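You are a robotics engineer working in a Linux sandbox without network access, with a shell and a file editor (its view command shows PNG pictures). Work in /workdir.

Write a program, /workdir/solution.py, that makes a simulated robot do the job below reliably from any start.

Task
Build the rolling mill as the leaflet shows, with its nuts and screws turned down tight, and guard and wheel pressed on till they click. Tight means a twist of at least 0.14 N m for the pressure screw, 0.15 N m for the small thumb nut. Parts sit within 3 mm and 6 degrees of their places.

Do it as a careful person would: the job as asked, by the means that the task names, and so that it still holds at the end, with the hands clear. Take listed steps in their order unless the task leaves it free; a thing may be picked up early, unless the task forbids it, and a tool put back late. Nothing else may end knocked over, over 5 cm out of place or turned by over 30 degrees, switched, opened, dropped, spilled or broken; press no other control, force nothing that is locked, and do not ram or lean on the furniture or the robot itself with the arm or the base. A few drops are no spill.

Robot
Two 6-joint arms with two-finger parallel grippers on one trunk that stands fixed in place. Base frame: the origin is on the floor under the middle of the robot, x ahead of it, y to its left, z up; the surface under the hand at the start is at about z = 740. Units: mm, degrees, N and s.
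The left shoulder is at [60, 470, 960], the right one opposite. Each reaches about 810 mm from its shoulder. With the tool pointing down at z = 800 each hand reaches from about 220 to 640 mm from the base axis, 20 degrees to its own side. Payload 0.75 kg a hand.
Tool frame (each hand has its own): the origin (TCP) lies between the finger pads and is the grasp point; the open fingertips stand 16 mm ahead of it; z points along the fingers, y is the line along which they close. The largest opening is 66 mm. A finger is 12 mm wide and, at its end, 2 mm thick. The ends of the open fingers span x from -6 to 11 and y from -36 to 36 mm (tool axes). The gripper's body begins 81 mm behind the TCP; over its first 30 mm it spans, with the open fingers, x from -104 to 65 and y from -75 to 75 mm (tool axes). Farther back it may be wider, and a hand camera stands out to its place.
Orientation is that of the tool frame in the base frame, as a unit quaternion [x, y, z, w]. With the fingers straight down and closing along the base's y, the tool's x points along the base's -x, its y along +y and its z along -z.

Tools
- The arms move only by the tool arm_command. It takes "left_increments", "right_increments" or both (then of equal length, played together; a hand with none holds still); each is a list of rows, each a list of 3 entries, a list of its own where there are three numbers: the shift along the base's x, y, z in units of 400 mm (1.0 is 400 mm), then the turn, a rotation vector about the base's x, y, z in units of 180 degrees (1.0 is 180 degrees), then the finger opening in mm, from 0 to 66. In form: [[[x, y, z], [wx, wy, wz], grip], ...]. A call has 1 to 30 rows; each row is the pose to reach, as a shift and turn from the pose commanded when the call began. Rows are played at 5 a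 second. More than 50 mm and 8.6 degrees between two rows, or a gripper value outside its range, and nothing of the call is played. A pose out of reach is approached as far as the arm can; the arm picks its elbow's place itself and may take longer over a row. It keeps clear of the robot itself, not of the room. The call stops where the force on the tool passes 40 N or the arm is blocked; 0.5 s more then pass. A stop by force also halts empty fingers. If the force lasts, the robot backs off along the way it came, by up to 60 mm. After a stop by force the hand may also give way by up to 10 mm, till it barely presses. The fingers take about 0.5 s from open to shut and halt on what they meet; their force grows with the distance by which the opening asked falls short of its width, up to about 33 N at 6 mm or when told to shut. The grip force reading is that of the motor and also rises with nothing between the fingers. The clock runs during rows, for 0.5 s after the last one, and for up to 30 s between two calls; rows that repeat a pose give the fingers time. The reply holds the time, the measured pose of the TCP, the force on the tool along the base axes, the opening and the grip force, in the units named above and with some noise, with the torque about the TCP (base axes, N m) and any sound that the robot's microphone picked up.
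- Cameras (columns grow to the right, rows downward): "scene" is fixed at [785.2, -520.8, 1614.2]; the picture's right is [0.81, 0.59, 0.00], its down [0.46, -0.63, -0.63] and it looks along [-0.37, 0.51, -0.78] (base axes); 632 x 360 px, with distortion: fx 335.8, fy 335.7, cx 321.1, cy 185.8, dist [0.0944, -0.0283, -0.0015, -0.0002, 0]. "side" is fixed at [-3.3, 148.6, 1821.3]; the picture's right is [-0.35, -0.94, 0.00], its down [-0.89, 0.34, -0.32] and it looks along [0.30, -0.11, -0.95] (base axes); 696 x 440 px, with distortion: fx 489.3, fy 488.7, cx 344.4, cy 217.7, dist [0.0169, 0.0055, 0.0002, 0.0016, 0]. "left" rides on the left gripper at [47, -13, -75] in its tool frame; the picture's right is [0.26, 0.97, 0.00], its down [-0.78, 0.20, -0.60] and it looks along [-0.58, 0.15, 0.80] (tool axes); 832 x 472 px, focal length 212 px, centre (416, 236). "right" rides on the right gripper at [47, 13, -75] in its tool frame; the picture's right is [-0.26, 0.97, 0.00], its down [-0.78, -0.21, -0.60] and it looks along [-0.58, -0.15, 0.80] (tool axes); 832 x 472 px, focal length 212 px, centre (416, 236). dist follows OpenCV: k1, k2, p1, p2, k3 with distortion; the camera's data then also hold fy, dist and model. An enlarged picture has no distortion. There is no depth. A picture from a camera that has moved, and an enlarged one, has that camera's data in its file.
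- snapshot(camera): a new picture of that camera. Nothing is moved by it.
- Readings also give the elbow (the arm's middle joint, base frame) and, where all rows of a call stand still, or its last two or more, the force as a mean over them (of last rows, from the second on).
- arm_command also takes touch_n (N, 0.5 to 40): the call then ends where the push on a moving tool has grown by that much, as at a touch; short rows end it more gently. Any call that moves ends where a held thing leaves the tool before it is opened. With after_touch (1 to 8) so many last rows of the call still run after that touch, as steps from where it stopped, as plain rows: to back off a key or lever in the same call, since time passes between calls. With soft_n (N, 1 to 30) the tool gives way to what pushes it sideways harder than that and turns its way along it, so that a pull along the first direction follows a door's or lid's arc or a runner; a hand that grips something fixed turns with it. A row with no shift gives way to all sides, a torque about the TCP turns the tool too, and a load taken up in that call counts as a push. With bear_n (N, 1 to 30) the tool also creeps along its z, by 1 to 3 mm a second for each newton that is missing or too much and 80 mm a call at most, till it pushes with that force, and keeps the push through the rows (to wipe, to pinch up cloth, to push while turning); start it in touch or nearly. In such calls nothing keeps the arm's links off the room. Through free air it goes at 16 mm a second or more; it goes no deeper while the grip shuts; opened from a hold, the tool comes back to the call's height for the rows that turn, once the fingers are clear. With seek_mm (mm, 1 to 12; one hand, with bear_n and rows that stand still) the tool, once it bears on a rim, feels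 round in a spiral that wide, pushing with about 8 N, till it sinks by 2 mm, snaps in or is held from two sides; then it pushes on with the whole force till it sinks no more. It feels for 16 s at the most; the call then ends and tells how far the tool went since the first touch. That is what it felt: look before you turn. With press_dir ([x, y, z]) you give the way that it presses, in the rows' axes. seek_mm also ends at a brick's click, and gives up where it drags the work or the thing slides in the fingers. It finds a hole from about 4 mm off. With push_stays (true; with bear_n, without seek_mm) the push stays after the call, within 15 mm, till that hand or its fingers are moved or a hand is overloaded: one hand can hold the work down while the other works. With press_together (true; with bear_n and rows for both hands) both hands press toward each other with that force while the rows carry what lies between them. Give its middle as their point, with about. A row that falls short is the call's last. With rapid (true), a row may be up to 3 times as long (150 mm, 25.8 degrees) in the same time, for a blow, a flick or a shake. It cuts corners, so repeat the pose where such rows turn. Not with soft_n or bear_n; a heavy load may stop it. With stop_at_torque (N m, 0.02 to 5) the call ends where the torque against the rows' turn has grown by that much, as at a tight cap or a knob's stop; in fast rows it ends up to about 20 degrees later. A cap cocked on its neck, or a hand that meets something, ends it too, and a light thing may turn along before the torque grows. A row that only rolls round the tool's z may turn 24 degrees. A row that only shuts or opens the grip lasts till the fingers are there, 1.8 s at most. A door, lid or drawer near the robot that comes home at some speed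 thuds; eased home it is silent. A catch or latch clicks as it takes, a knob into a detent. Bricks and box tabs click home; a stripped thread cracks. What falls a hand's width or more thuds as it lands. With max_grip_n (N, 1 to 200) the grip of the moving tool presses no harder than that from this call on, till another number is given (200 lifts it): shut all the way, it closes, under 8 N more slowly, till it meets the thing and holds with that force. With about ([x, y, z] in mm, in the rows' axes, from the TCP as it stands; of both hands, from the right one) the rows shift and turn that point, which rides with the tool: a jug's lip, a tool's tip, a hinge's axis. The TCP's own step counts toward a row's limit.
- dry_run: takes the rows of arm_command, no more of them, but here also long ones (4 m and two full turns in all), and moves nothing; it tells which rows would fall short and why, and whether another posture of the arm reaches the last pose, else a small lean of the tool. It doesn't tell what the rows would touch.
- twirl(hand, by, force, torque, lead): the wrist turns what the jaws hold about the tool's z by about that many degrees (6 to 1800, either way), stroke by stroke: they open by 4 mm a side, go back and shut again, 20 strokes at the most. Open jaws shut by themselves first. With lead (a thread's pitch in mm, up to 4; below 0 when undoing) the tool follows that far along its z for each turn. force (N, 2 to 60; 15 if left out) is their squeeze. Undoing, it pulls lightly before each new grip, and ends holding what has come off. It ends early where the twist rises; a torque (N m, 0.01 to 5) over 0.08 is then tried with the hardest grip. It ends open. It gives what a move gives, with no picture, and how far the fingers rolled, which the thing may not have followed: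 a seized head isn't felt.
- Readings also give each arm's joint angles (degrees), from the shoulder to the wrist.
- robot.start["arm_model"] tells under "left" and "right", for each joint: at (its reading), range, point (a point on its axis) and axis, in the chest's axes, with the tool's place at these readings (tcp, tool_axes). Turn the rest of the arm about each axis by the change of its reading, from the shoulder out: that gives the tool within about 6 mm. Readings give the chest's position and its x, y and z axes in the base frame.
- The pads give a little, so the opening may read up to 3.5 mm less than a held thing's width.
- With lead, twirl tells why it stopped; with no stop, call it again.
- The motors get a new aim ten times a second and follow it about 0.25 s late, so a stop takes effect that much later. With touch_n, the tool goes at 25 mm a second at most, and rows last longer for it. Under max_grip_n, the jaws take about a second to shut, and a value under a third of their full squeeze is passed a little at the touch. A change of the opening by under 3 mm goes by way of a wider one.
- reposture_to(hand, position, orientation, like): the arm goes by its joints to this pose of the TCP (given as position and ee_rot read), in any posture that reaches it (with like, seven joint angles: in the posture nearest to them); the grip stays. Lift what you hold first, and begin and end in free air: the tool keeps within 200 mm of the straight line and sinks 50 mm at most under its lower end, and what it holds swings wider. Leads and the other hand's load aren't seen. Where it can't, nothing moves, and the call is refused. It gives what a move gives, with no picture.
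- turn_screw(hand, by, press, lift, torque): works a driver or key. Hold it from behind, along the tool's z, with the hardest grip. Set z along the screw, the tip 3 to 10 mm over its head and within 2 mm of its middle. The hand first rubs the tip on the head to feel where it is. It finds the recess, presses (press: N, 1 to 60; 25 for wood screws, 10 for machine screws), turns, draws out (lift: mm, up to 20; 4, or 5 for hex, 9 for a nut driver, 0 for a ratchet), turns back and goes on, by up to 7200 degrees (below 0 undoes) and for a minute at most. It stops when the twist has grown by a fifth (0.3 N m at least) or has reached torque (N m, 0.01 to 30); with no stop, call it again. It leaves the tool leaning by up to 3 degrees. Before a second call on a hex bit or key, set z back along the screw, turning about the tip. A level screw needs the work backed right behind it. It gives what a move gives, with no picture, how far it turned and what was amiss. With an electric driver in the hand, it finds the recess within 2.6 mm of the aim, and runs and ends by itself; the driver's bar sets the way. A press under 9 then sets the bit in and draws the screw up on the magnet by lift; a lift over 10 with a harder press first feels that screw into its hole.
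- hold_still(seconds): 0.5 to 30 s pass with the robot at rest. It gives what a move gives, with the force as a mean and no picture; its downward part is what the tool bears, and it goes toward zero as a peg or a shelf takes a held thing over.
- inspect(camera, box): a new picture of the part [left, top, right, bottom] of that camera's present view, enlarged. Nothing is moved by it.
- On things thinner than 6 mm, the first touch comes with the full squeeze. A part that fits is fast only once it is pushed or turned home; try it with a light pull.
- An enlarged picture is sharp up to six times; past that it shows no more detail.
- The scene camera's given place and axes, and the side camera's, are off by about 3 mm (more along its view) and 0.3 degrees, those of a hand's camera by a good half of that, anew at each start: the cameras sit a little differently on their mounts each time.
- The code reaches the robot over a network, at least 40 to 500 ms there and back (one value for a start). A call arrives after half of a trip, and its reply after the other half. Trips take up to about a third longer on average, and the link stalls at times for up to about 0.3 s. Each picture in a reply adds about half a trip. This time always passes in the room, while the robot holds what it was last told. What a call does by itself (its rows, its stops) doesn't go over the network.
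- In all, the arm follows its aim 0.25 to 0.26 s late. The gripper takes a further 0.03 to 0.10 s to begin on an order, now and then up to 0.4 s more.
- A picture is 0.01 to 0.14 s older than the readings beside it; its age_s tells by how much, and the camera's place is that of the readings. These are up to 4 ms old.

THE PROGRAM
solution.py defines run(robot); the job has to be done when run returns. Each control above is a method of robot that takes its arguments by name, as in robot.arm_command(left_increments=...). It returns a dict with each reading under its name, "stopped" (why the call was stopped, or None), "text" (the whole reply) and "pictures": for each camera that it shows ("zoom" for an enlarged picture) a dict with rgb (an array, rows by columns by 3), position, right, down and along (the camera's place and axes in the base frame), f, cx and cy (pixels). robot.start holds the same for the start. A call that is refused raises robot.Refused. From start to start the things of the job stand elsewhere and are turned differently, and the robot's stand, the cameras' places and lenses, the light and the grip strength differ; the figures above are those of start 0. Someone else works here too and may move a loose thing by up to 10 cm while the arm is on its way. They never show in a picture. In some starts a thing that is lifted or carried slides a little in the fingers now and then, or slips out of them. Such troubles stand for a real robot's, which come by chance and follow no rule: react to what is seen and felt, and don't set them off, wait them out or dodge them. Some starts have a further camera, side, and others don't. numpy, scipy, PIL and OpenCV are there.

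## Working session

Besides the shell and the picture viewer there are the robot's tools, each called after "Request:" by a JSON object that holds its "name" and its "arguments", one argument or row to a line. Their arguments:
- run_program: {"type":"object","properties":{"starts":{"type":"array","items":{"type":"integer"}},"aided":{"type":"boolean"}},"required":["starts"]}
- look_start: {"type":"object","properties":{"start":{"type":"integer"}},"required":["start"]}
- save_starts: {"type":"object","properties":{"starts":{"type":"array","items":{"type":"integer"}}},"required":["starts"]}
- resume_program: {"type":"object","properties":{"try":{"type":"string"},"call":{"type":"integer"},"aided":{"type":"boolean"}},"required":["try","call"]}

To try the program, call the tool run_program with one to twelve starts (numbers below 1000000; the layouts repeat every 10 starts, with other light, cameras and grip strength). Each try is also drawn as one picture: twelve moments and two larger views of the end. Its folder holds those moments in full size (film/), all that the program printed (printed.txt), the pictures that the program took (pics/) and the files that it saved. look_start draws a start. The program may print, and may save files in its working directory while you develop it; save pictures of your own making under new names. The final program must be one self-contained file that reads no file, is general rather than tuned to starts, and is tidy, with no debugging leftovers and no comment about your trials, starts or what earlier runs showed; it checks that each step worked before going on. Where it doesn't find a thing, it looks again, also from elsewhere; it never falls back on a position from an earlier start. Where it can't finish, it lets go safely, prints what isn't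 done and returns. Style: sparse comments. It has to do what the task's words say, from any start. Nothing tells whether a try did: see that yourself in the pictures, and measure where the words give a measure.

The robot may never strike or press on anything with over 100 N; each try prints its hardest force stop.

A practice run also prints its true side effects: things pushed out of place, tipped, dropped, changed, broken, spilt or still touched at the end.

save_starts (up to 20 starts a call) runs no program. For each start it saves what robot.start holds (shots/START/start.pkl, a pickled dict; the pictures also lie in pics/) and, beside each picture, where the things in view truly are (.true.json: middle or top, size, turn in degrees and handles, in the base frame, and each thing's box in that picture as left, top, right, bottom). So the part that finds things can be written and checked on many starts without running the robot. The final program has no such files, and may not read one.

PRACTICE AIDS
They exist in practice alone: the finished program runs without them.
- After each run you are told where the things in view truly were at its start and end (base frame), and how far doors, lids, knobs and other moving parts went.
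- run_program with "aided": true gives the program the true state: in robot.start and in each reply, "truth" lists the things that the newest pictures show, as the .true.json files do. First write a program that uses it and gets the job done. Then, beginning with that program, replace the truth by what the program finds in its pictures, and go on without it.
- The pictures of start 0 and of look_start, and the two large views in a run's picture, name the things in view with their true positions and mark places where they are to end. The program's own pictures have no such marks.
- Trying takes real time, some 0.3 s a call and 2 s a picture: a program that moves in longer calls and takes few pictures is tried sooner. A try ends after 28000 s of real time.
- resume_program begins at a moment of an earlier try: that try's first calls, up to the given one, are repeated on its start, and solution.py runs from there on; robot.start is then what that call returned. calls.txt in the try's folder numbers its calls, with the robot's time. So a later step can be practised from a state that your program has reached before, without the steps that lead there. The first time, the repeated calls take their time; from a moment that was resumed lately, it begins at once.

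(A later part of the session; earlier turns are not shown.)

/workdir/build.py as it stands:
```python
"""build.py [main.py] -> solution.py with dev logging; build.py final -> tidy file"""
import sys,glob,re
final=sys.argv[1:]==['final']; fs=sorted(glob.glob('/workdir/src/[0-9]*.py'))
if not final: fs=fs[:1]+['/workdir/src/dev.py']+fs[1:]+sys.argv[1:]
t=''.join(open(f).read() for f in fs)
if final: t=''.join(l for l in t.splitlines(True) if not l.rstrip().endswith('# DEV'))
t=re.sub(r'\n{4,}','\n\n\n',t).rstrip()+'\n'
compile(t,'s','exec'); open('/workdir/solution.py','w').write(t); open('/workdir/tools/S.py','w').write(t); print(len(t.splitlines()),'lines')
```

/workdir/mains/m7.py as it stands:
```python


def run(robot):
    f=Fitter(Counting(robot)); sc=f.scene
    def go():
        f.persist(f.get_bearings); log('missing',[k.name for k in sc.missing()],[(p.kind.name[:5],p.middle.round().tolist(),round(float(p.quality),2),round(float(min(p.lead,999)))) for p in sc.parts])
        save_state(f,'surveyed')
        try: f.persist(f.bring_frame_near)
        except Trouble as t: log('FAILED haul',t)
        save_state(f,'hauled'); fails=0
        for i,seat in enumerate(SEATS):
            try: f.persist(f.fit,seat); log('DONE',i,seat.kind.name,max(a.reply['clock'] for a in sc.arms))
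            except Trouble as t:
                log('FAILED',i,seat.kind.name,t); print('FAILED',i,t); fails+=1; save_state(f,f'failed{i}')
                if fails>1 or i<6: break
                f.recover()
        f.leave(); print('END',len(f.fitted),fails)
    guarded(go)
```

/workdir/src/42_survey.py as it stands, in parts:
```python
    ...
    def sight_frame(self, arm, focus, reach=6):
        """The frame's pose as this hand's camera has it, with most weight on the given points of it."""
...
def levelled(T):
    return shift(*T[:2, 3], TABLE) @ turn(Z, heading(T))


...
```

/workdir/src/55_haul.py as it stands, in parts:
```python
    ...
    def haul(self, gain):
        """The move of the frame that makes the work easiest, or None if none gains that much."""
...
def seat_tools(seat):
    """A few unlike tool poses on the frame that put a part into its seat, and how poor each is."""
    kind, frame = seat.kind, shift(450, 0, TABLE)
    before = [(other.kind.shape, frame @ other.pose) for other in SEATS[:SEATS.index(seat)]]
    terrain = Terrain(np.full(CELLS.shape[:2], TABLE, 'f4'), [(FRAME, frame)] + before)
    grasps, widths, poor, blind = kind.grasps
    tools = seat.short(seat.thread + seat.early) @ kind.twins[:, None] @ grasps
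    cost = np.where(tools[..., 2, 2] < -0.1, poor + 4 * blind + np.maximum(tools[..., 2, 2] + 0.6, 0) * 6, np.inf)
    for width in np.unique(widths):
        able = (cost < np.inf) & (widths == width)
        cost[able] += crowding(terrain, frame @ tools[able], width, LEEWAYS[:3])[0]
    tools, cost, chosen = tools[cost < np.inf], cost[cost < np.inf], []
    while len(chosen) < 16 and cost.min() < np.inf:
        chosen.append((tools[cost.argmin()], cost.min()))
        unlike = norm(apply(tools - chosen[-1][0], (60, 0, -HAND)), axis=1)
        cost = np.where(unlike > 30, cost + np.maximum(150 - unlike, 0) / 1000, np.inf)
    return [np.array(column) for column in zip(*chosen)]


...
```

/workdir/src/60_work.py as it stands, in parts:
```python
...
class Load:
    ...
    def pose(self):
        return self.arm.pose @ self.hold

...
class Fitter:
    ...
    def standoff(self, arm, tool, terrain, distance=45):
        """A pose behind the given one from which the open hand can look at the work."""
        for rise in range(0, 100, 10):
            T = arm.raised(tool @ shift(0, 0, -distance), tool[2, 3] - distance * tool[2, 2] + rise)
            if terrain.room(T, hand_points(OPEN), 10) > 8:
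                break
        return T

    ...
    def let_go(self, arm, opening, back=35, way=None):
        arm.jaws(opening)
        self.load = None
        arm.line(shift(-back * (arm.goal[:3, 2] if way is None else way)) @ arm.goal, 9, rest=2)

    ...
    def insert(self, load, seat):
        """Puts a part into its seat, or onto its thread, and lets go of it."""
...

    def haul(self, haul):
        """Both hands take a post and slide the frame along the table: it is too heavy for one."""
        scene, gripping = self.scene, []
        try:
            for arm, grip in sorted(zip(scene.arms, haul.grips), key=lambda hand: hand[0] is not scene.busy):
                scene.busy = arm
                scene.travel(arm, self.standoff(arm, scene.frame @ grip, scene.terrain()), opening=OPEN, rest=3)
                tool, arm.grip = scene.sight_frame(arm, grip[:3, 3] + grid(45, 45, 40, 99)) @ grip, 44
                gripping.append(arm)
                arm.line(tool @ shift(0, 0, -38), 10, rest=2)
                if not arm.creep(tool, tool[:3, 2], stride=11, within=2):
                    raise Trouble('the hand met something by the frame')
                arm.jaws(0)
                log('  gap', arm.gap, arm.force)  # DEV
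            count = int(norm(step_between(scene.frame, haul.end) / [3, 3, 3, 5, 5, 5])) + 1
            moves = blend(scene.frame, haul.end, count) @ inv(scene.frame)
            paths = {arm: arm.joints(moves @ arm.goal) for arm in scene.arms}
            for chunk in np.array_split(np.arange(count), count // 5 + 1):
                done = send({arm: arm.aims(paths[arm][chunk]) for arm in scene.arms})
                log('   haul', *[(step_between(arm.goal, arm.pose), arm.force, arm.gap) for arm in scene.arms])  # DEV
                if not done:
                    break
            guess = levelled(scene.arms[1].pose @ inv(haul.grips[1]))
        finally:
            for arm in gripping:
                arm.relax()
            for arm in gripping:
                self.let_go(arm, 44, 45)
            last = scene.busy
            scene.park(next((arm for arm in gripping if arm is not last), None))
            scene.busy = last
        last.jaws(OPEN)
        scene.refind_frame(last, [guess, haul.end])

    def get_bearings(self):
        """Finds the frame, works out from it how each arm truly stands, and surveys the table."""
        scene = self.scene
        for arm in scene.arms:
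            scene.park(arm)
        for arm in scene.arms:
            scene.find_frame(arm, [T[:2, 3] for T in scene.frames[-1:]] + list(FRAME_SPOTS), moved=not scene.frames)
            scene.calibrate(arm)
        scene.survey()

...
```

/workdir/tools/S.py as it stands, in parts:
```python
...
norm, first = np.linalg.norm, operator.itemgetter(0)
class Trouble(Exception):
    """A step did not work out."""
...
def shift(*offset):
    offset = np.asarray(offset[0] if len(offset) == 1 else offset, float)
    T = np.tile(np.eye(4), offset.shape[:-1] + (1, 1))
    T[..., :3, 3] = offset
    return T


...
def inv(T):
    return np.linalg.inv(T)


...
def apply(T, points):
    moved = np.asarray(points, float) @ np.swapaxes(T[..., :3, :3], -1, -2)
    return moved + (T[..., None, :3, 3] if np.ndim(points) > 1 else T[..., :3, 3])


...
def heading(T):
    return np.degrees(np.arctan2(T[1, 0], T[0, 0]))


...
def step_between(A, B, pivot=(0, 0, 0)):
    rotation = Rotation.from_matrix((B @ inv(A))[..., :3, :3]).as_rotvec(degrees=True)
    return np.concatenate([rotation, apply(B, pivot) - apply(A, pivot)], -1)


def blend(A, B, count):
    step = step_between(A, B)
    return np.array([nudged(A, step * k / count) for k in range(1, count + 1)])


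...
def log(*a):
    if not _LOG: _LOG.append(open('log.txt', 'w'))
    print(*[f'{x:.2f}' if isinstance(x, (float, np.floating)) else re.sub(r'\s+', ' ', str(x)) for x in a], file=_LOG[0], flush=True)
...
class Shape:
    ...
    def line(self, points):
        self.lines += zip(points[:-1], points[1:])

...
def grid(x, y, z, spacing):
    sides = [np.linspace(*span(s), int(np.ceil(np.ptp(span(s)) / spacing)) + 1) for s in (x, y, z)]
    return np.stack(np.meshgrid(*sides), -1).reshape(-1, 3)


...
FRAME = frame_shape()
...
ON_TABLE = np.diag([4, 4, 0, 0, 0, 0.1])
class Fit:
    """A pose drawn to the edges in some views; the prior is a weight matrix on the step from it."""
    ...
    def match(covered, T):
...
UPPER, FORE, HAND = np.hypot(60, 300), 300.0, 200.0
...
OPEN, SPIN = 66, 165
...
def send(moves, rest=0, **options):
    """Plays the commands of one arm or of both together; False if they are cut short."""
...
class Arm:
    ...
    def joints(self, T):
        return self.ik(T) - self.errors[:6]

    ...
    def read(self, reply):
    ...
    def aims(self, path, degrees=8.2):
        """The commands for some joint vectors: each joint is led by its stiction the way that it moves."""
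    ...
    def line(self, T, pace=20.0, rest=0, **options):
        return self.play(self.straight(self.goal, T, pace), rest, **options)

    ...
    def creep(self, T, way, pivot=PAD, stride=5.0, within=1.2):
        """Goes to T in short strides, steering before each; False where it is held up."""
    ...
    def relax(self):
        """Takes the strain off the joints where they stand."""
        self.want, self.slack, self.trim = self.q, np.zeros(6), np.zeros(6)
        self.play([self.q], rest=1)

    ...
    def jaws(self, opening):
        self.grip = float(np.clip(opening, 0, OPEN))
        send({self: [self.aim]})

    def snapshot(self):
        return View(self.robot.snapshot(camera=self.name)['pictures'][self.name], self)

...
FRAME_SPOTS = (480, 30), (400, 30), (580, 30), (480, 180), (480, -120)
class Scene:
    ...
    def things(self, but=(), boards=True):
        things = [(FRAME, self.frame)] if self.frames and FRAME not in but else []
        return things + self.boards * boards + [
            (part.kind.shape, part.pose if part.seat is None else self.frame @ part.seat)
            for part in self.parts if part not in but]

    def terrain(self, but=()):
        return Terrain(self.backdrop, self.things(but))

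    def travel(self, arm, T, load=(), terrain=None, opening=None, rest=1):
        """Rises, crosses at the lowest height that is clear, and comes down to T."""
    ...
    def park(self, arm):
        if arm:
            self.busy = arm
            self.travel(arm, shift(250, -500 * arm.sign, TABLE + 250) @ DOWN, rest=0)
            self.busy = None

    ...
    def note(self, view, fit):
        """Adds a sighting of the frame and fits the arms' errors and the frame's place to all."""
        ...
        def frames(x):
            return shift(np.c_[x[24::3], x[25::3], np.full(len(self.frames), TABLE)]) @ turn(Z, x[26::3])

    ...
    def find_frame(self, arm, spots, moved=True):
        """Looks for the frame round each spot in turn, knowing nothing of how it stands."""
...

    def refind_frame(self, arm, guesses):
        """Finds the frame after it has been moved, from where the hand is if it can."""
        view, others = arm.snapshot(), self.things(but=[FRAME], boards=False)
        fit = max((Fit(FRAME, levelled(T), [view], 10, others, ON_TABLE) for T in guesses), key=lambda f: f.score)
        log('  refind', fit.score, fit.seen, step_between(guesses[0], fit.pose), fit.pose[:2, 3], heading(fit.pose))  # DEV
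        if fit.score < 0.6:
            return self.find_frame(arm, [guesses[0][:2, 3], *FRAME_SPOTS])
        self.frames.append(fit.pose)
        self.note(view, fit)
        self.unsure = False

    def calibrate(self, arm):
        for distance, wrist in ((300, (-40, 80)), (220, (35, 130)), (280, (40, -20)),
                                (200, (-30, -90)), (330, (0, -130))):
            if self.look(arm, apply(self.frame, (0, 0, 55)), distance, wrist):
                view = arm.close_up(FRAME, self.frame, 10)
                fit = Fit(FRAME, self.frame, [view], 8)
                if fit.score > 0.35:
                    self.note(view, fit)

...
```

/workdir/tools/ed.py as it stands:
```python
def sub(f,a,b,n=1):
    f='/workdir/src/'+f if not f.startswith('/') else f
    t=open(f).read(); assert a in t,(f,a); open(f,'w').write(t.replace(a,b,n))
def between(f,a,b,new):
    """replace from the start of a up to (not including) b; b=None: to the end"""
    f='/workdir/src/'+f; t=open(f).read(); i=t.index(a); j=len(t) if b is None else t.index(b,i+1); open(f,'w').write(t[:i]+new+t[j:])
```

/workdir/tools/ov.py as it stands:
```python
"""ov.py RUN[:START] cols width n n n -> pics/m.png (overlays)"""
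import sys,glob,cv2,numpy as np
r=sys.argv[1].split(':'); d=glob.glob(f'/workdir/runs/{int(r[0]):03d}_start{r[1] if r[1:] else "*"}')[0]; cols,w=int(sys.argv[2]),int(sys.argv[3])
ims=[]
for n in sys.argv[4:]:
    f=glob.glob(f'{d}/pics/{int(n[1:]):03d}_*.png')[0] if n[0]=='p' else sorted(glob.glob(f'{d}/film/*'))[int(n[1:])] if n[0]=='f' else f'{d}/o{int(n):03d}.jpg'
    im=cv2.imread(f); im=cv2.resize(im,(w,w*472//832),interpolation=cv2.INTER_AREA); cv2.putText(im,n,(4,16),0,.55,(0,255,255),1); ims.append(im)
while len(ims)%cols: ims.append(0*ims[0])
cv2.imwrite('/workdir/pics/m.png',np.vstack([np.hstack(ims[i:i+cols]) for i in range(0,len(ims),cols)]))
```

```bash
cd /workdir; cat > /tmp/e.py <<'EOF'
import sys; sys.path.insert(0,'/workdir/tools')
from ed import *
sub('55_haul.py', '''    while len(chosen) < 16 and cost.min() < np.inf:
        chosen.append((tools[cost.argmin()], cost.min()))
        unlike = norm(apply(tools - chosen[-1][0], (60, 0, -HAND)), axis=1)
        cost = np.where(unlike > 30, cost + np.maximum(150 - unlike, 0) / 1000, np.inf)
''', '''    while len(chosen) < 30 and cost.min() < np.inf:
        chosen.append((tools[cost.argmin()], cost.min()))
        cost[norm(apply(tools - chosen[-1][0], (25, 0, -HAND)), axis=1) < 35] = np.inf
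''')
between('60_work.py', '    def haul(self, haul):', '    def get_bearings', '''    def haul(self, haul):
        """Both hands take a post and slide the frame along the table: it is too heavy for one."""
        scene, holds = self.scene, {}
        try:
            for arm, grip in sorted(zip(scene.arms, haul.grips), key=lambda hand: hand[0] is not scene.busy):
                scene.busy = arm
                scene.travel(arm, self.standoff(arm, scene.frame @ grip, scene.terrain()), opening=OPEN, rest=3)
                tool, arm.grip = scene.sight_frame(arm, grip[:3, 3] + grid(45, 45, 40, 99)) @ grip, 44
                holds[arm] = inv(tool) @ scene.frame
                arm.line(tool @ shift(0, 0, -38), 10, rest=2)
                if not arm.creep(tool, tool[:3, 2], stride=11, within=2):
                    raise Trouble('the hand met something by the frame')
                arm.jaws(0)
                log('  gap', arm.gap, arm.force)  # DEV
            self.slide(holds, haul.end)
        finally:
            for arm in holds:
                arm.relax()
            for arm in holds:
                self.let_go(arm, 44, 45)
            last = scene.busy
            scene.park(next((arm for arm in holds if arm is not last), None))
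            scene.busy = last
        last.jaws(OPEN)
        scene.refind_frame(last)

    def slide(self, holds, end):
        """Moves the gripped frame till the hands, which trail their commands, have it at end."""
        scene, frame = self.scene, self.scene.frame
        for _ in range(4):
            count = int(norm(step_between(frame, end) / [2.5, 2.5, 2.5, 4, 4, 4]))
            if not count:
                break
            moves = blend(frame, end, count + 1) @ inv(frame)
            paths = {arm: arm.joints(moves @ arm.goal) for arm in holds}
            send({arm: arm.aims(path) for arm, path in paths.items()})
            frame = levelled(sum(arm.pose @ hold for arm, hold in holds.items()) / 2)
            log('   haul', step_between(end, frame), *[(step_between(arm.goal, arm.pose), arm.force, arm.gap) for arm in holds])  # DEV
            if min(arm.gap for arm in holds) < 12:
                break
        scene.frames.append(frame)

''')
between('42_survey.py', '    def refind_frame', '    def calibrate', '''    def refind_frame(self, arm):
        """Measures the frame after it has been moved, from where the hand is if it can."""
        view = arm.snapshot()
        fit = Fit(FRAME, self.frame, [view], 10, self.things(but=[FRAME], boards=False), ON_TABLE)
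        log('  refind', fit.score, fit.seen, step_between(self.frame, fit.pose), fit.pose[:2, 3], heading(fit.pose))  # DEV
        if fit.score < 0.6:
            return self.find_frame(arm, [self.frame[:2, 3], *FRAME_SPOTS])
        self.note(view, fit)
        self.unsure = False

''')
EOF
python3 /tmp/e.py; python3 build.py mains/m7.py; cd tools; time python3 t16.py 0 1 2 3 4 5 6 7 8 9
```

```text
2499 lines
64
0 [455.9  89.5] 145 [273.4] -> [407.  99.] -179 [41.7] inl 128.0 moves 1 z [62. 62.] 2s 
    ha 2/1, ha 2/1, lo 3/5, do 1/1, do 1/2, sh 1/2, ha 3/3, ha 3/3, fe 6/1, fe 2/-, gu 3/-, yo 1/1, yo 1/2, nu 1/1, nu 1/2, nu 1/2, nu 1/4, pr 1/2, pr 1/3, wh 4/4
1 [493.7  44.3] -90 [347.8] -> [352.   0.] -108 [44.6] inl 88.0 moves 2 z [62. 62.] 2s 
    ha 2/2, ha 2/4, lo 3/3, do 1/1, do 1/3, sh 1/1, ha 3/3, ha 3/5, fe 7/6, fe 2/2, gu 1/-, yo 1/1, yo 1/4, nu 1/1, nu 1/1, nu 1/1, nu 1/1, pr 1/1, pr 1/1, wh 6/3
2 [525.9  81.8] -94 [356.6] -> [363.  22.] -85 [43.9] inl 96.0 moves 2 z [78. 78.] 3s 
    ha 2/2, ha 2/1, lo 3/3, do 1/1, do 1/1, sh 1/1, ha 3/3, ha 3/3, fe 6/-, fe 2/1, gu 2/-, yo 1/1, yo 1/2, nu 1/1, nu 1/1, nu 1/2, nu 1/1, pr 1/1, pr 1/2, wh -/4
3 [592.9 -10.5] 90 [646.] -> [374. -33.] 99 [51.8] inl 56.0 moves 3 z [78. 78.] 1s 
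    ha 2/2, ha -/2, lo 4/3, do 1/1, do -/1, sh 1/1, ha 3/3, ha -/3, fe 1/2, fe -/7, gu -/1, yo 1/1, yo -/1, nu 1/1, nu 1/1, nu 2/1, nu 2/1, pr 1/1, pr 2/1, wh 4/3
4 [536.2 -51. ] -88 [452.9] -> [352. -88.] -115 [27.1] inl 80.0 moves 4 z [78. 62.] 3s 
    ha 2/3, ha 2/2, lo 3/3, do 1/1, do 1/1, sh 1/1, ha 3/3, ha 3/3, fe -/2, fe 2/2, gu 1/3, yo 1/1, yo 1/1, nu 2/1, nu 2/1, nu 2/1, nu 1/1, pr 2/1, pr 2/1, wh -/3
5 [426.5  52.2] 98 [222.6] -> [330.  11.] 98 [38.] inl 108.0 moves 1 z [62. 62.] 2s 
    ha 3/2, ha 2/2, lo 3/3, do 1/1, do 1/1, sh 1/1, ha 3/3, ha 3/3, fe 2/2, fe 6/7, gu 14/1, yo 1/1, yo 2/1, nu 1/1, nu 1/1, nu 1/1, nu 1/1, pr 1/1, pr 1/1, wh 3/7
6 [396.2 -59.1] 90 [129.] -> [341. -66.] 81 [33.4] inl 68.0 moves 0 z [62. 62.] 2s 
    ha 2/2, ha 3/2, lo 9/3, do 1/1, do 2/1, sh 1/1, ha 3/3, ha 4/3, fe 2/2, fe -/5, gu -/2, yo 1/1, yo 2/1, nu 1/1, nu 1/1, nu 2/1, nu 2/1, pr 1/1, pr 2/1, wh 4/4
7 [448.7  99.6] -93 [136.6] -> [407. 121.] -84 [44.5] inl 176.0 moves 1 z [62. 78.] 2s 
    ha 2/3, ha 2/-, lo 3/-, do 1/1, do 1/-, sh 1/4, ha 3/3, ha 3/-, fe 5/-, fe 2/3, gu 1/-, yo 1/1, yo 1/-, nu 1/2, nu 1/2, nu 1/6, nu 1/3, pr 1/2, pr 1/4, wh 3/3
8 [494.3  51. ] -118 [357.6] -> [341.   0.] -100 [34.8] inl 68.0 moves 4 z [78. 78.] 2s 
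    ha 2/2, ha 2/2, lo 3/3, do 1/1, do 1/2, sh 1/1, ha 3/3, ha 3/3, fe 7/7, fe 2/2, gu 1/-, yo 1/1, yo 1/2, nu 1/1, nu 1/1, nu 1/1, nu 1/1, pr 1/1, pr 1/1, wh 6/4
9 [547.8 110.3] 138 [548.6] -> [396. 110.] 120 [79.2] inl 72.0 moves 2 z [62. 62.] 2s -> [418. 121.] 129 [45.9] inl 92.0 moves 0 z [62. 62.] 1s 
    ha 2/1, ha 2/2, lo 3/4, do 1/1, do 1/1, sh 1/1, ha 3/3, ha 3/3, fe 2/1, fe 2/-, gu 3/14, yo 1/1, yo 1/1, nu 1/2, nu 1/5, nu 1/2, nu 1/3, pr 1/3, pr 1/2, wh 3/3Traceback (most recent call last):
  File "/tmp/e.py", line 54, in <module>
    between('42_survey.py', '    def refind_frame', '    def calibrate', '''    def refind_frame(self, arm):
    ~~~~~~~^^^^^^^^^^^^^^^^^^^^^^^^^^^^^^^^^^^^^^^^^^^^^^^^^^^^^^^^^^^^^^^^^^^^^^^^^^^^^^^^^^^^^^^^^^^^^^^^^
            """Measures the frame after it has been moved, from where the hand is if it can."""
            ^^^^^^^^^^^^^^^^^^^^^^^^^^^^^^^^^^^^^^^^^^^^^^^^^^^^^^^^^^^^^^^^^^^^^^^^^^^^^^^^^^^
    ...<7 lines>...
    
    
    ''')
    ^^^^
  File "/workdir/tools/ed.py", line 6, in between
    f='/workdir/src/'+f; t=open(f).read(); i=t.index(a); j=len(t) if b is None else t.index(b,i+1); open(f,'w').write(t[:i]+new+t[j:])
                                             ~~~~~~~^^^
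ValueError: substring not found

real	1m19.126s
user	1m18.001s
sys	0m1.525s
```

```bash
cd /workdir; for s in 42 44 45 46; do echo "== $s"; grep "engage" runs/038_start$s/log.txt | sed 's/  */ /g; s/engage//; s/\[ /[/g' | awk '{printf "%s;", substr($0,1,62)} NR%3==0 {print ""}' | sed 's/\] \[[^;]*;/];/g'; echo; done
```

```text
== 42
  half bearing 0 0 in 8.32 of 9 [0.5 0.67];  half bearing 0 0 in 8.32 of 9 [0.5 0.67];  half bearing 0 0 in 2.55 of 9 [2.81 2.09];
  half bearing 0 0 in 9.91 of 9 [0.42 0.74];  long roller 0 0 in 8.09 of 9 [1.88 0.19];  long roller 0 0 in 8.09 of 9 [1.88 0.19];
  double bearing 0 0 in 8.95 of 9 [0.36 0.38];  double bearing 0 0 in 8.95 of 9 [0.36 0.38];  double bearing 0 0 in 10.32 of 9 [-1.42 0.61];
  double bearing 0 0 in 10.32 of 9 [-1.42 0.61];  short roller 0 0 in 6.93 of 9 [2.41 -0.09];  short roller 0 0 in 6.93 of 9 [2.41 -0.09];
  half bearing 0 0 in 3.75 of 9 [0.96 1.34];  half bearing 0 0 in 8.57 of 9 [-1.03 1.52];  half bearing 0 0 in 8.19 of 9 [0.28 0.2 ];
  half bearing 0 0 in 8.19 of 9 [0.28 0.2 ];  feed table 0 0 in 1.84 of 9 [1.21 1.6 ];  feed table 0 0 in 11.65 of 9 [-0.34 1.75];
  guard 0 0 in 9.34 of 9 [1.34 -0.86];  guard 0 0 in 9.34 of 9 [1.34 -0.86];  yoke 0 0 in 6.09 of 9 [0.26 1.46];
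  yoke 0 0 in 6.09 of 9 [0.26 1.46];  yoke 0 0 in 10.00 of 9 [0.2 1.72];  yoke 0 0 in 10.00 of 9 [0.2 1.72];
  yoke 0 0 in 10.39 of 9 [0.49 -0.14];  yoke 0 0 in 10.39 of 9 [0.49 -0.14];  yoke 0 0 in -0.44 of 9 [1.42 -1.21];
  yoke 0 0 in -0.28 of 9 [1.85 -1.63];  yoke 0 0 in -0.19 of 9 [1.6 0.32];  yoke 0 0 in -0.02 of 9 [2.29 -1. ];
  yoke 1.20 0 in -0.26 of 9 [2.17 -0.65];  yoke 1.20 0 in -0.18 of 9 [3.21 -1.14];  yoke -1.20 0 in 9.83 of 9 [-2.49 -0.28];
  yoke -1.20 0 in 9.83 of 9 [-2.49 -0.28];  yoke 0 0 in -0.17 of 9 [2.15 1.68];  yoke 0 0 in -0.07 of 9 [2.77 1.33];
  yoke 0 0 in 9.09 of 9 [-0.32 0.74];  yoke 0 0 in 9.09 of 9 [-0.32 0.74];
== 44
  half bearing 0 0 in 4.91 of 9 [2.01 -1.05];  half bearing 0 0 in 10.89 of 9 [0.81 -0.54];  half bearing 0 0 in 8.66 of 9 [0.59 0.32];
  half bearing 0 0 in 8.66 of 9 [0.59 0.32];  long roller 0 0 in 10.98 of 9 [-2.42 -1.03];  long roller 0 0 in 10.98 of 9 [-2.42 -1.03];
  double bearing 0 0 in 10.00 of 9 [0.48 -0.63];  double bearing 0 0 in 10.00 of 9 [0.48 -0.63];  double bearing 0 0 in 9.89 of 9 [0.4 -0.48];
  double bearing 0 0 in 9.89 of 9 [0.4 -0.48];  short roller 0 0 in 8.59 of 9 [-4.32 0.3 ];  half bearing 0 0 in 8.84 of 9 [1.06 -0.66];
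  half bearing 0 0 in 8.84 of 9 [1.06 -0.66];  half bearing 0 0 in 9.22 of 9 [0.27 -1.37];  half bearing 0 0 in 9.22 of 9 [0.27 -1.37];
  half bearing 0 0 in 9.23 of 9 [0.82 -0.24];  half bearing 0 0 in 9.23 of 9 [0.82 -0.24];  feed table 0 0 in 9.18 of 9 [0.15 -0.11];
  feed table 0 0 in 9.18 of 9 [0.15 -0.11];  feed table 0 0 in 9.96 of 9 [-0.13 0.61];  feed table 0 0 in 9.96 of 9 [-0.13 0.61];
  guard 0 0 in 9.71 of 9 [-0.67 -0.88];  guard 0 0 in 9.71 of 9 [-0.67 -0.88];  yoke 0 0 in 9.98 of 9 [-0.59 -0.7 ];
  yoke 0 0 in 9.98 of 9 [-0.59 -0.7 ];  yoke 0 0 in 3.87 of 9 [-0.87 -1.46];  yoke 0 0 in 6.00 of 9 [-0.87 -1.11];
  yoke 0 0 in 10.05 of 9 [0.07 -0.31];  yoke 0 0 in 10.05 of 9 [0.07 -0.31];  nut 0 0 in 1.94 of 6.50 [1.5 -0.23];
  nut 0 0 in 7.80 of 6.50 [-0.44 0.42];  nut 0 0 in 1.75 of 6.50 [2.06 -0.24];  nut 0 0 in 6.98 of 6.50 [0.12 0.52];
  nut 0 0 in 4.85 of 6.50 [-0.1 1.98];  nut 0 0 in 4.85 of 6.50 [-0.1 1.98];  nut 0 0 in 5.60 of 6.50 [-0.7 0.58];
  nut 0 0 in 5.60 of 6.50 [-0.7 0.58];  pressure screw 0 0 in 9.26 of 9 [1.2 0.48];  pressure screw 0 0 in 9.26 of 9 [1.2 0.48];
  pressure screw 0 0 in 9.36 of 9 [0.35 0.19];  pressure screw 0 0 in 9.36 of 9 [0.35 0.19];  wheel 0 0 in 8.81 of 9 [0.11 -0.26];
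  wheel 0 0 in 8.81 of 9 [0.11 -0.26];
== 45
  half bearing 0 0 in 10.65 of 9 [-0.02 -0.94];  half bearing 0 0 in 10.65 of 9 [-0.02 -0.94];  half bearing 0 0 in 5.81 of 9 [1.75 -0.37];
  half bearing 0 0 in 10.19 of 9 [2.09 -0.22];  long roller 0 0 in 10.13 of 9 [-0.93 -0.05];  long roller 0 0 in 10.13 of 9 [-0.93 -0.05];
  double bearing 0 0 in 9.71 of 9 [0.22 0.3 ];  double bearing 0 0 in 9.71 of 9 [0.22 0.3 ];  double bearing 0 0 in 2.69 of 9 [0.27 0.35];
  double bearing 0 0 in 11.85 of 9 [0.16 -0.07];  short roller 0 0 in 8.61 of 9 [0.03 -0.6 ];  short roller 0 0 in 8.61 of 9 [0.03 -0.6 ];
  half bearing 0 0 in 3.58 of 9 [-1.32 0.84];  half bearing 0 0 in 11.25 of 9 [-0.35 0.72];  half bearing 0 0 in 8.67 of 9 [0.5 1.29];
  half bearing 0 0 in 8.67 of 9 [0.5 1.29];  feed table 0 0 in 8.40 of 9 [1.04 -0.41];  feed table 0 0 in 8.40 of 9 [1.04 -0.41];
  feed table 0 0 in 2.71 of 9 [1.43 2.68];  feed table 0 0 in 10.10 of 9 [-0.45 -1.21];  guard 0 0 in 6.54 of 9 [-1.36 0.09];
  guard 0 0 in 6.54 of 9 [-1.36 0.09];  yoke 0 0 in 5.92 of 9 [0.33 1.5 ];  yoke 0 0 in 10.93 of 9 [-1.86 1.57];
  yoke 0 0 in 9.21 of 9 [0.17 -0.65];  yoke 0 0 in 9.21 of 9 [0.17 -0.65];  nut 0 0 in 1.82 of 6.50 [1.98 -0.84];
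  nut 0 0 in 7.41 of 6.50 [0.4 -0.77];  nut 0 0 in 0.51 of 6.50 [2.83 1.12];  nut 0 0 in 1.12 of 6.50 [3.67 0.72];
  nut 0 0 in 1.62 of 6.50 [2.44 -0.65];  nut 0 0 in 6.93 of 6.50 [1.38 -0.9 ];  nut 0 0 in 3.87 of 6.50 [-0.81 -0.82];
  nut 0 0 in 3.87 of 6.50 [-0.81 -0.82];  nut 0 0 in -0.97 of 6.50 [4.65 -1.2 ];  nut 0 0 in 4.73 of 6.50 [1.33 -1.11];
  pressure screw 0 0 in 8.48 of 9 [0.36 0.21];  pressure screw 0 0 in 8.48 of 9 [0.36 0.21];  pressure screw 0 0 in 10.28 of 9 [0.89 -0.79];
  pressure screw 0 0 in 10.28 of 9 [0.89 -0.79];  wheel 0 0 in 6.79 of 9 [-1.93 3.67];  wheel 0 0 in 6.79 of 9 [-1.93 3.67];

== 46
  half bearing 0 0 in 9.42 of 9 [0.19 0.18];  half bearing 0 0 in 9.42 of 9 [0.19 0.18];  half bearing 0 0 in 10.22 of 9 [0.74 -0.27];
  half bearing 0 0 in 10.22 of 9 [0.74 -0.27];
```

```bash
cd /workdir; python3 - <<'EOF'
t=open('/tmp/e.py').read(); i=t.index("between('42_survey.py'")
exec("import sys; sys.path.insert(0,'/workdir/tools')\nfrom ed import *\n"+t[i:].replace('42_survey.py','40_scene.py'))
EOF
python3 build.py mains/m7.py; python3 tools/lint.py; G="creep" tools/P 38 42 604 737
```

```text
2498 lines
attribute? holds items 2444
route half bearing 3.17 left seat 755.30
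 examine half bearing 0.83 [0.86 0.95 0. 1.] [0.67 0.12 -0.11 -5.09 0.27 -0.34]
 righted half bearing 19.83 60.00
 [o049] examine half bearing 0.72 [0.85 1. 0. 0.72] [-0.03 -0.95 0.05 -6.43 -0.86 2.29]
 righted half bearing 21.69 52.08
 [o050]lost half bearing [438.58 378.74 755.97]
pick left half bearing [438.58 378.74 755.97] cost 0.00 1.87 1.30 tilt 29.23 open 37.00 25 askew 0 lead 79.83
TROUBLE the hand met something by the half bearing
 spot grey [277.32 685.23 750.] None
 spot dark [277.32 685.23 750.] None
 spot brass [437.01 377.96 750.] None
 spot brass [730.02 566.84 750.] None
 spot red [776.56 77.12 750.] None
 spot grey [749.09 140.49 750.] None
 spot brass [620.6 624.1 750.] None
 spot brass [680.66 582.07 750.] None
 righted half bearing 59.45 0.00
 spot copper [439.74 384.64 750.] ('half bearing', (0.8818690876973739), ([439.43, 380.15, 756.31]))
 spot grey [279.06 92.75 750.] None
 spot dark [279.03 93.12 750.] None
route half bearing 3.17 left seat 790.80
 examine half bearing 0.79 [0.84 0.89 0. 1.] [0.67 -0.25 -0.37 0.63 0.46 -0.26]
 righted half bearing 22.31 60.00
 [o051] spot grey [270.74 442.91 750.] None
 spot dark [270.74 442.91 750.] None
pick left half bearing [366.43 379.2 756.15] cost 0.00 1.87 1.30 tilt 29.17 open 37.00 25 askew 0 lead 82.31
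 gap 24.60 [0. 0. 6.9]
 righted half bearing 21.86 60.00
 held half bearing 0.79 0.80 [-0.49 -0.27 0.53 -0.53 0.36 -0.81] 24.60
 [o052] frame 0.77 0.44 [-0.06 -0.05 -0.05 -0.19 -0.01 0.2]
 [o053] [o054] engage half bearing 0 0 in 3.75 of 9 [0.96 1.34] [1.5 -7.1 14.4]
 engage half bearing 0 0 in 8.57 of 9 [-1.03 1.52] [-3.2 1. 4.6]
 in half bearing early 3.00 short 8.43 [0.03 -0.27 -0.08 -1.3 -0.98 8.43] [-5. 1.9 8.7] False
 frame 0.73 0.43 [-0.14 0.11 -0.14 -0.17 -0.03 0.19]
 [o055] [o056] [o057]gauge half bearing [0.54 0.53 0.43 0.48 0.47 0.44 0.45] 0.77 [1.25 0.1 -0.47 0.45 0.09 2.23] ray 44.47
DONE 6 half bearing 838.20
route half bearing 3.40 left seat 838.20
 examine half bearing 0.82 [0.84 0.96 0. 1.] [0.46 -1.05 -0.12 -0.96 -2.01 1.3]
 righted half bearing 18.04 59.45
 [o058]lost half bearing [438.73 378.93 756.14]
 spot brass [439.8 375.03 750.] None
pick left half bearing [438.73 378.93 756.14] cost 0.00 1.32 2.09 tilt 29.08 open 37.00 25 askew 0 lead 77.50
TROUBLE the hand met something by the half bearing
 spot grey [277.95 690.19 750.] None
 spot dark [277.95 690.19 750.] None
 spot brass [435.64 379.43 750.] None
 spot brass [729.74 567.67 750.] None
 spot red [777.19 76.94 750.] None
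 spot grey [748.96 140.06 750.] None
 spot brass [620.56 624.2 750.] None
 spot brass [689.51 574.89 750.] None
 righted half bearing 57.47 0.00
 spot copper [439.86 384.55 750.] ('half bearing', (0.884081712340251), ([439.81, 379.95, 755.85]))
 spot grey [278.8 90.81 750.] None
 spot dark [278.79 91. 750.] None
route half bearing 3.54 left seat 875.50
 examine half bearing 0.85 [0.86 1. 0. 1.] [-0.4 0.16 0.01 -0.16 -1.51 2.32]
 righted half bearing 20.14 57.47
 [o059]pick left half bearing [439.85 379.06 757.] cost 0.17 1.84 1.53 tilt 9.72 open 37.00 25 askew 0 lead 77.62
 gap 24.60 [-7.4 1.2 4.4]
 righted half bearing 15.56 60.00
 held half bearing 0.84 0.61 [-0.05 0.1 0.21 0.2 0.14 -0.91] 24.60
 [o060] frame 0.72 0.35 [0.07 -0.27 -0.2 0.1 -0.13 0.52]
 [o061] [o062] engage half bearing 0 0 in 8.19 of 9 [0.28 0.2] [0.7 -1.7 4.1]
 engage half bearing 0 0 in 8.19 of 9 [0.28 0.2] [0.7 -1.7 4.1]
 in half bearing early 6.00 short 7.88 [0.04 -0.38 0.42 0.05 -0.43 7.88] [1.5 -2. 4.4] False
 frame 0.71 0.48 [0.06 -0.1 -0.04 -0.07 0.04 0.55]
 [o063] [o064] [o065]gauge half bearing [0.92 0.92 0.92 0.61 0.51 0.47 0.41] 0.75 [-0.96 -0.11 0.4 0.38 0.2 -0.27] ray 28.85
DONE 7 half bearing 906.90
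```

```bash
cd /workdir; python3 tools/ov.py 38:42 3 560 49 50 52 55 57 65; sed -n 604,617p runs/038_start42/log.txt | grep creep
```

```text
 creep [-0.34 -0.99 0.05 2.83 -0.18 5.77] [ 8.8 -0.4 -1.9]
 creep [-0.34 -0.99 0.06 2.14 -0.08 4.07] [11.8 -1.7 -1. ]
 creep [-0.34 -0.99 0.06 1.84 -0.59 4.07] [ 9.2 -2. -1. ]
 creep [-0.11 -0.98 -0. 1.51 -1.05 4.16] [-3.3 0.8 0.5]
```

View /workdir/pics/m.png

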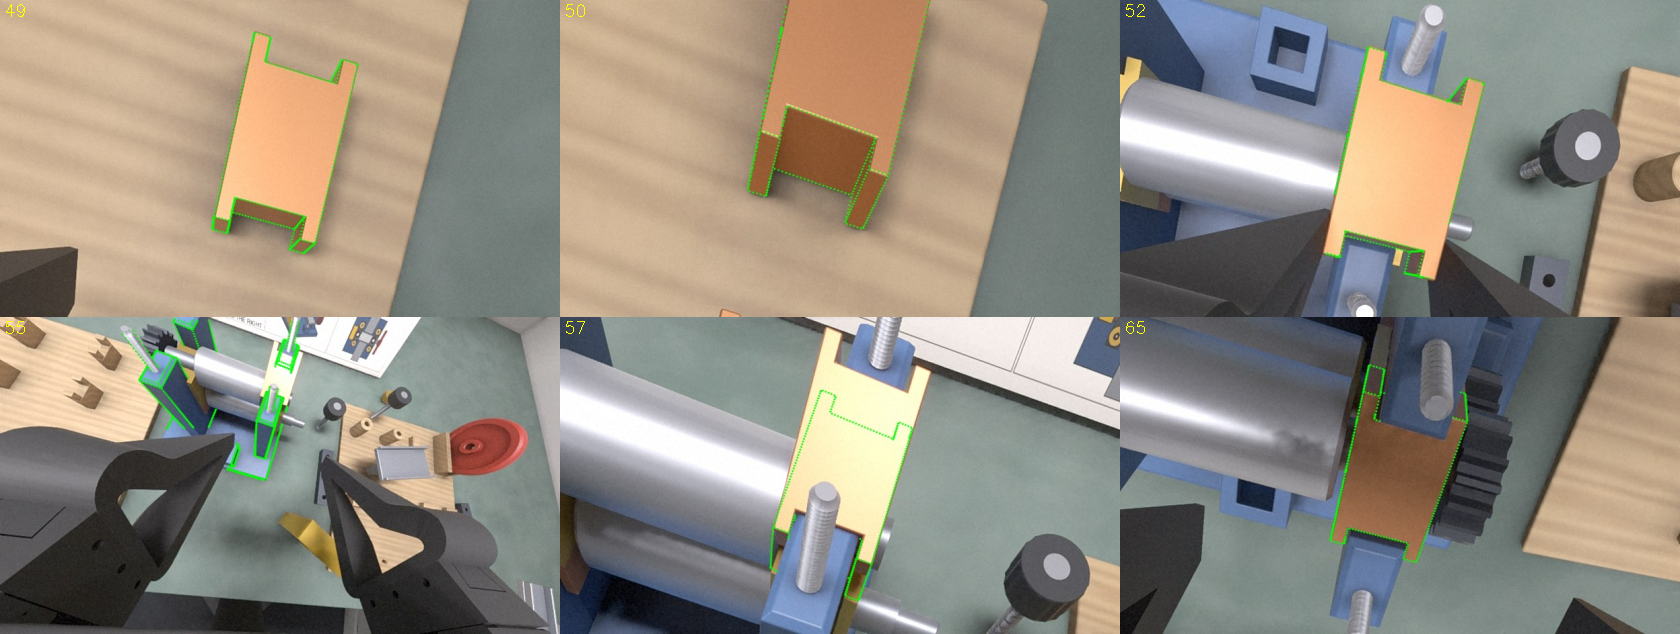

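```bash
cd /workdir; cat tools/tr.py | head -20; python3 tools/tr.py 38:42 764 776 | cut -c1-220; for s in 42 44 45 46; do grep "^gauge" runs/038_start$s/log.txt | python3 -c "
import sys,re
for l in sys.stdin:
    m=re.match(r'gauge (.*?) \[(.*?)\] (\S+) \[(.*?)\] ray (\S+)',l); sc=[float(x) for x in m[2].split()]; st=[float(x) for x in m[4].split()]
    print('%s %.2f s%s r%.1f z%.1f v%.0f'%(m[1][:4],max(sc),m[3][1:],max(map(abs,st[:3])),st[5] if m[1]!='wheel' else st[3],float(m[5])),end=' | ')
print()"; done
```

```text
import sys,pickle,glob,numpy as np
np.set_printoptions(linewidth=200,suppress=True,precision=2)
d=glob.glob(f'/workdir/runs/{int(sys.argv[1].split(":")[0]):03d}_start{sys.argv[1].split(":")[1] if ":" in sys.argv[1] else "*"}')[0]
for name,t,n,q,aim,want,slack,F,gap in pickle.load(open(d+'/trace.pkl','rb')):
    if float(sys.argv[2])<=t<=float(sys.argv[3]): print(name[0],t,n,'q',q,'q-aim',q-aim,F,gap)
l 764.1 14 q [10.18 47.72 66.98  2.97 93.3   7.48] q-aim [-0.14 -0.32  0.13  0.53  0.14 -0.14] [ 2.4 -1.2  3.7] 65.5
l 766.8 5 q [10.89 46.79 73.94  2.3  87.55  7.97] q-aim [-0.26  2.08  0.36  0.21  0.08 -0.27] [19.4 -3.6 -6.5] 36.7
l 767.8 2 q [10.97 46.76 74.78  2.35 86.26  7.87] q-aim [-0.28  1.1   0.24  0.19  0.14 -0.33] [ 8.8 -0.4 -1.9] 36.7
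l 768.8 2 q [10.98 46.82 75.03  2.36 85.94  7.87] q-aim [-0.31  0.84  0.56  0.23 -0.19 -0.45] [11.8 -1.7 -1. ] 36.7
l 769.9 2 q [11.04 46.79 75.1   2.39 85.9   7.92] q-aim [-0.28  0.51  0.78  0.29 -0.35 -0.51] [ 9.2 -2.  -1. ] 36.7
l 770.9 2 q [11.18 46.77 75.13  2.23 85.92  8.11] q-aim [-0.15  0.17  0.98  0.23 -0.43 -0.39] [-3.3  0.8  0.5] 36.7
l 771.9 2 q [11.22 46.78 73.68  2.25 87.36  8.2 ] q-aim [-0.01  0.84  1.52  0.31 -0.62 -0.4 ] [-8.4  2.  -3.9] 36.7
l 774.2 8 q [11.19 43.98 72.43  2.26 92.59  8.58] q-aim [-0.03  2.06  0.92  0.31 -0.1  -0.37] [-0.2 -1.3 -7.9] 36.7
half 0.89 s.48 r0.9 z0.5 v39 | half 0.87 s.48 r0.7 z-0.0 v27 | long 0.73 s.76 r1.8 z3.2 v22 | doub 0.87 s.59 r0.2 z0.1 v31 | doub 0.87 s.70 r0.2 z0.1 v27 | shor 0.68 s.86 r1.8 z1.6 v28 | half 0.54 s.77 r1.2 z2.2 v44 | half 0.92 s.75 r1.0 z-0.3 v29 | feed 0.88 s.00 r0.3 z0.3 v32 | 
half 0.93 s.48 r1.3 z0.1 v39 | half 0.86 s.48 r0.8 z-0.3 v39 | long 0.81 s.25 r0.8 z0.1 v39 | doub 0.89 s.72 r0.2 z0.2 v18 | doub 0.91 s.72 r0.8 z0.3 v14 | shor 0.68 s.73 r1.2 z2.1 v26 | half 0.88 s.92 r3.3 z9.6 v39 | half 0.82 s.89 r3.9 z10.0 v57 | half 0.93 s.89 r3.7 z9.6 v41 | half 0.89 s.89 r3.4 z9.5 v51 | half 0.88 s.59 r0.7 z-0.6 v47 | half 0.89 s.72 r0.4 z-0.4 v47 | feed 0.85 s.76 r0.4 z0.2 v39 | feed 0.90 s.91 r0.5 z1.0 v31 | yoke 0.86 s.97 r0.7 z0.4 v12 | yoke 0.86 s.98 r0.3 z3.1 v18 | nut 0.80 s.00 r0.5 z8.2 v21 | nut 0.78 s.00 r1.3 z1.7 v20 | nut 0.80 s.00 r1.2 z5.8 v21 | nut 0.78 s.00 r1.2 z0.3 v19 | nut 0.83 s.00 r1.0 z4.5 v20 | nut 0.84 s.00 r1.9 z2.4 v18 | nut 0.80 s.00 r1.1 z6.0 v20 | nut 0.30 s.00 r0.3 z-0.5 v19 | nut 0.75 s.00 r1.2 z1.1 v35 | pres 0.79 s.97 r1.4 z10.7 v15 | pres 0.84 s.97 r2.0 z2.5 v15 | pres 0.85 s.98 r0.7 z10.3 v14 | pres 0.87 s.97 r2.4 z2.6 v14 | 
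half 0.78 s.48 r1.7 z-0.3 v39 | half 0.87 s.49 r0.4 z-0.4 v38 | long 0.58 s.76 r1.1 z0.8 v18 | doub 0.88 s.60 r0.2 z0.3 v31 | doub 0.83 s.70 r0.7 z0.6 v21 | shor 0.66 s.94 r0.7 z2.8 v14 | half 0.88 s.57 r0.2 z-0.6 v44 | half 0.86 s.70 r0.1 z-0.3 v46 | feed 0.87 s.00 r0.4 z0.4 v30 | feed 0.88 s.91 r0.2 z0.3 v38 | yoke 0.74 s.96 r0.2 z0.7 v43 | yoke 0.45 s.00 r2.3 z16.6 v19 | yoke 0.80 s.95 r0.7 z0.8 v41 | nut 0.80 s.00 r1.0 z8.0 v19 | nut 0.81 s.00 r1.6 z-0.9 v20 | nut 0.82 s.00 r0.9 z6.6 v20 | nut 0.82 s.00 r1.4 z1.6 v18 | nut 0.85 s.00 r1.8 z2.4 v20 | nut 0.72 s.00 r0.9 z9.0 v19 | nut 0.74 s.00 r1.8 z4.6 v19 | nut 0.73 s.00 r1.5 z5.7 v18 | nut 0.79 s.00 r1.6 z2.5 v19 | nut 0.73 s.00 r2.5 z-1.6 v19 | nut 0.80 s.00 r2.0 z9.1 v19 | nut 0.76 s.00 r1.5 z1.7 v20 | pres 0.80 s.97 r1.2 z8.7 v16 | pres 0.87 s.96 r1.8 z3.9 v15 | pres 0.81 s.97 r1.5 z11.3 v14 | pres 0.80 s.97 r1.7 z1.7 v15 | whee 0.22 s.99 r0.8 z16.0 v37 | whee 0.21 s.00 r0.5 z8.5 v22 | whee 0.21 s.00 r0.2 z-1.0 v20 | whee 0.17 s.00 r0.4 z15.9 v51 | 
half 0.86 s.48 r1.0 z0.5 v38 | half 0.90 s.48 r0.6 z-0.1 v40 | 
```

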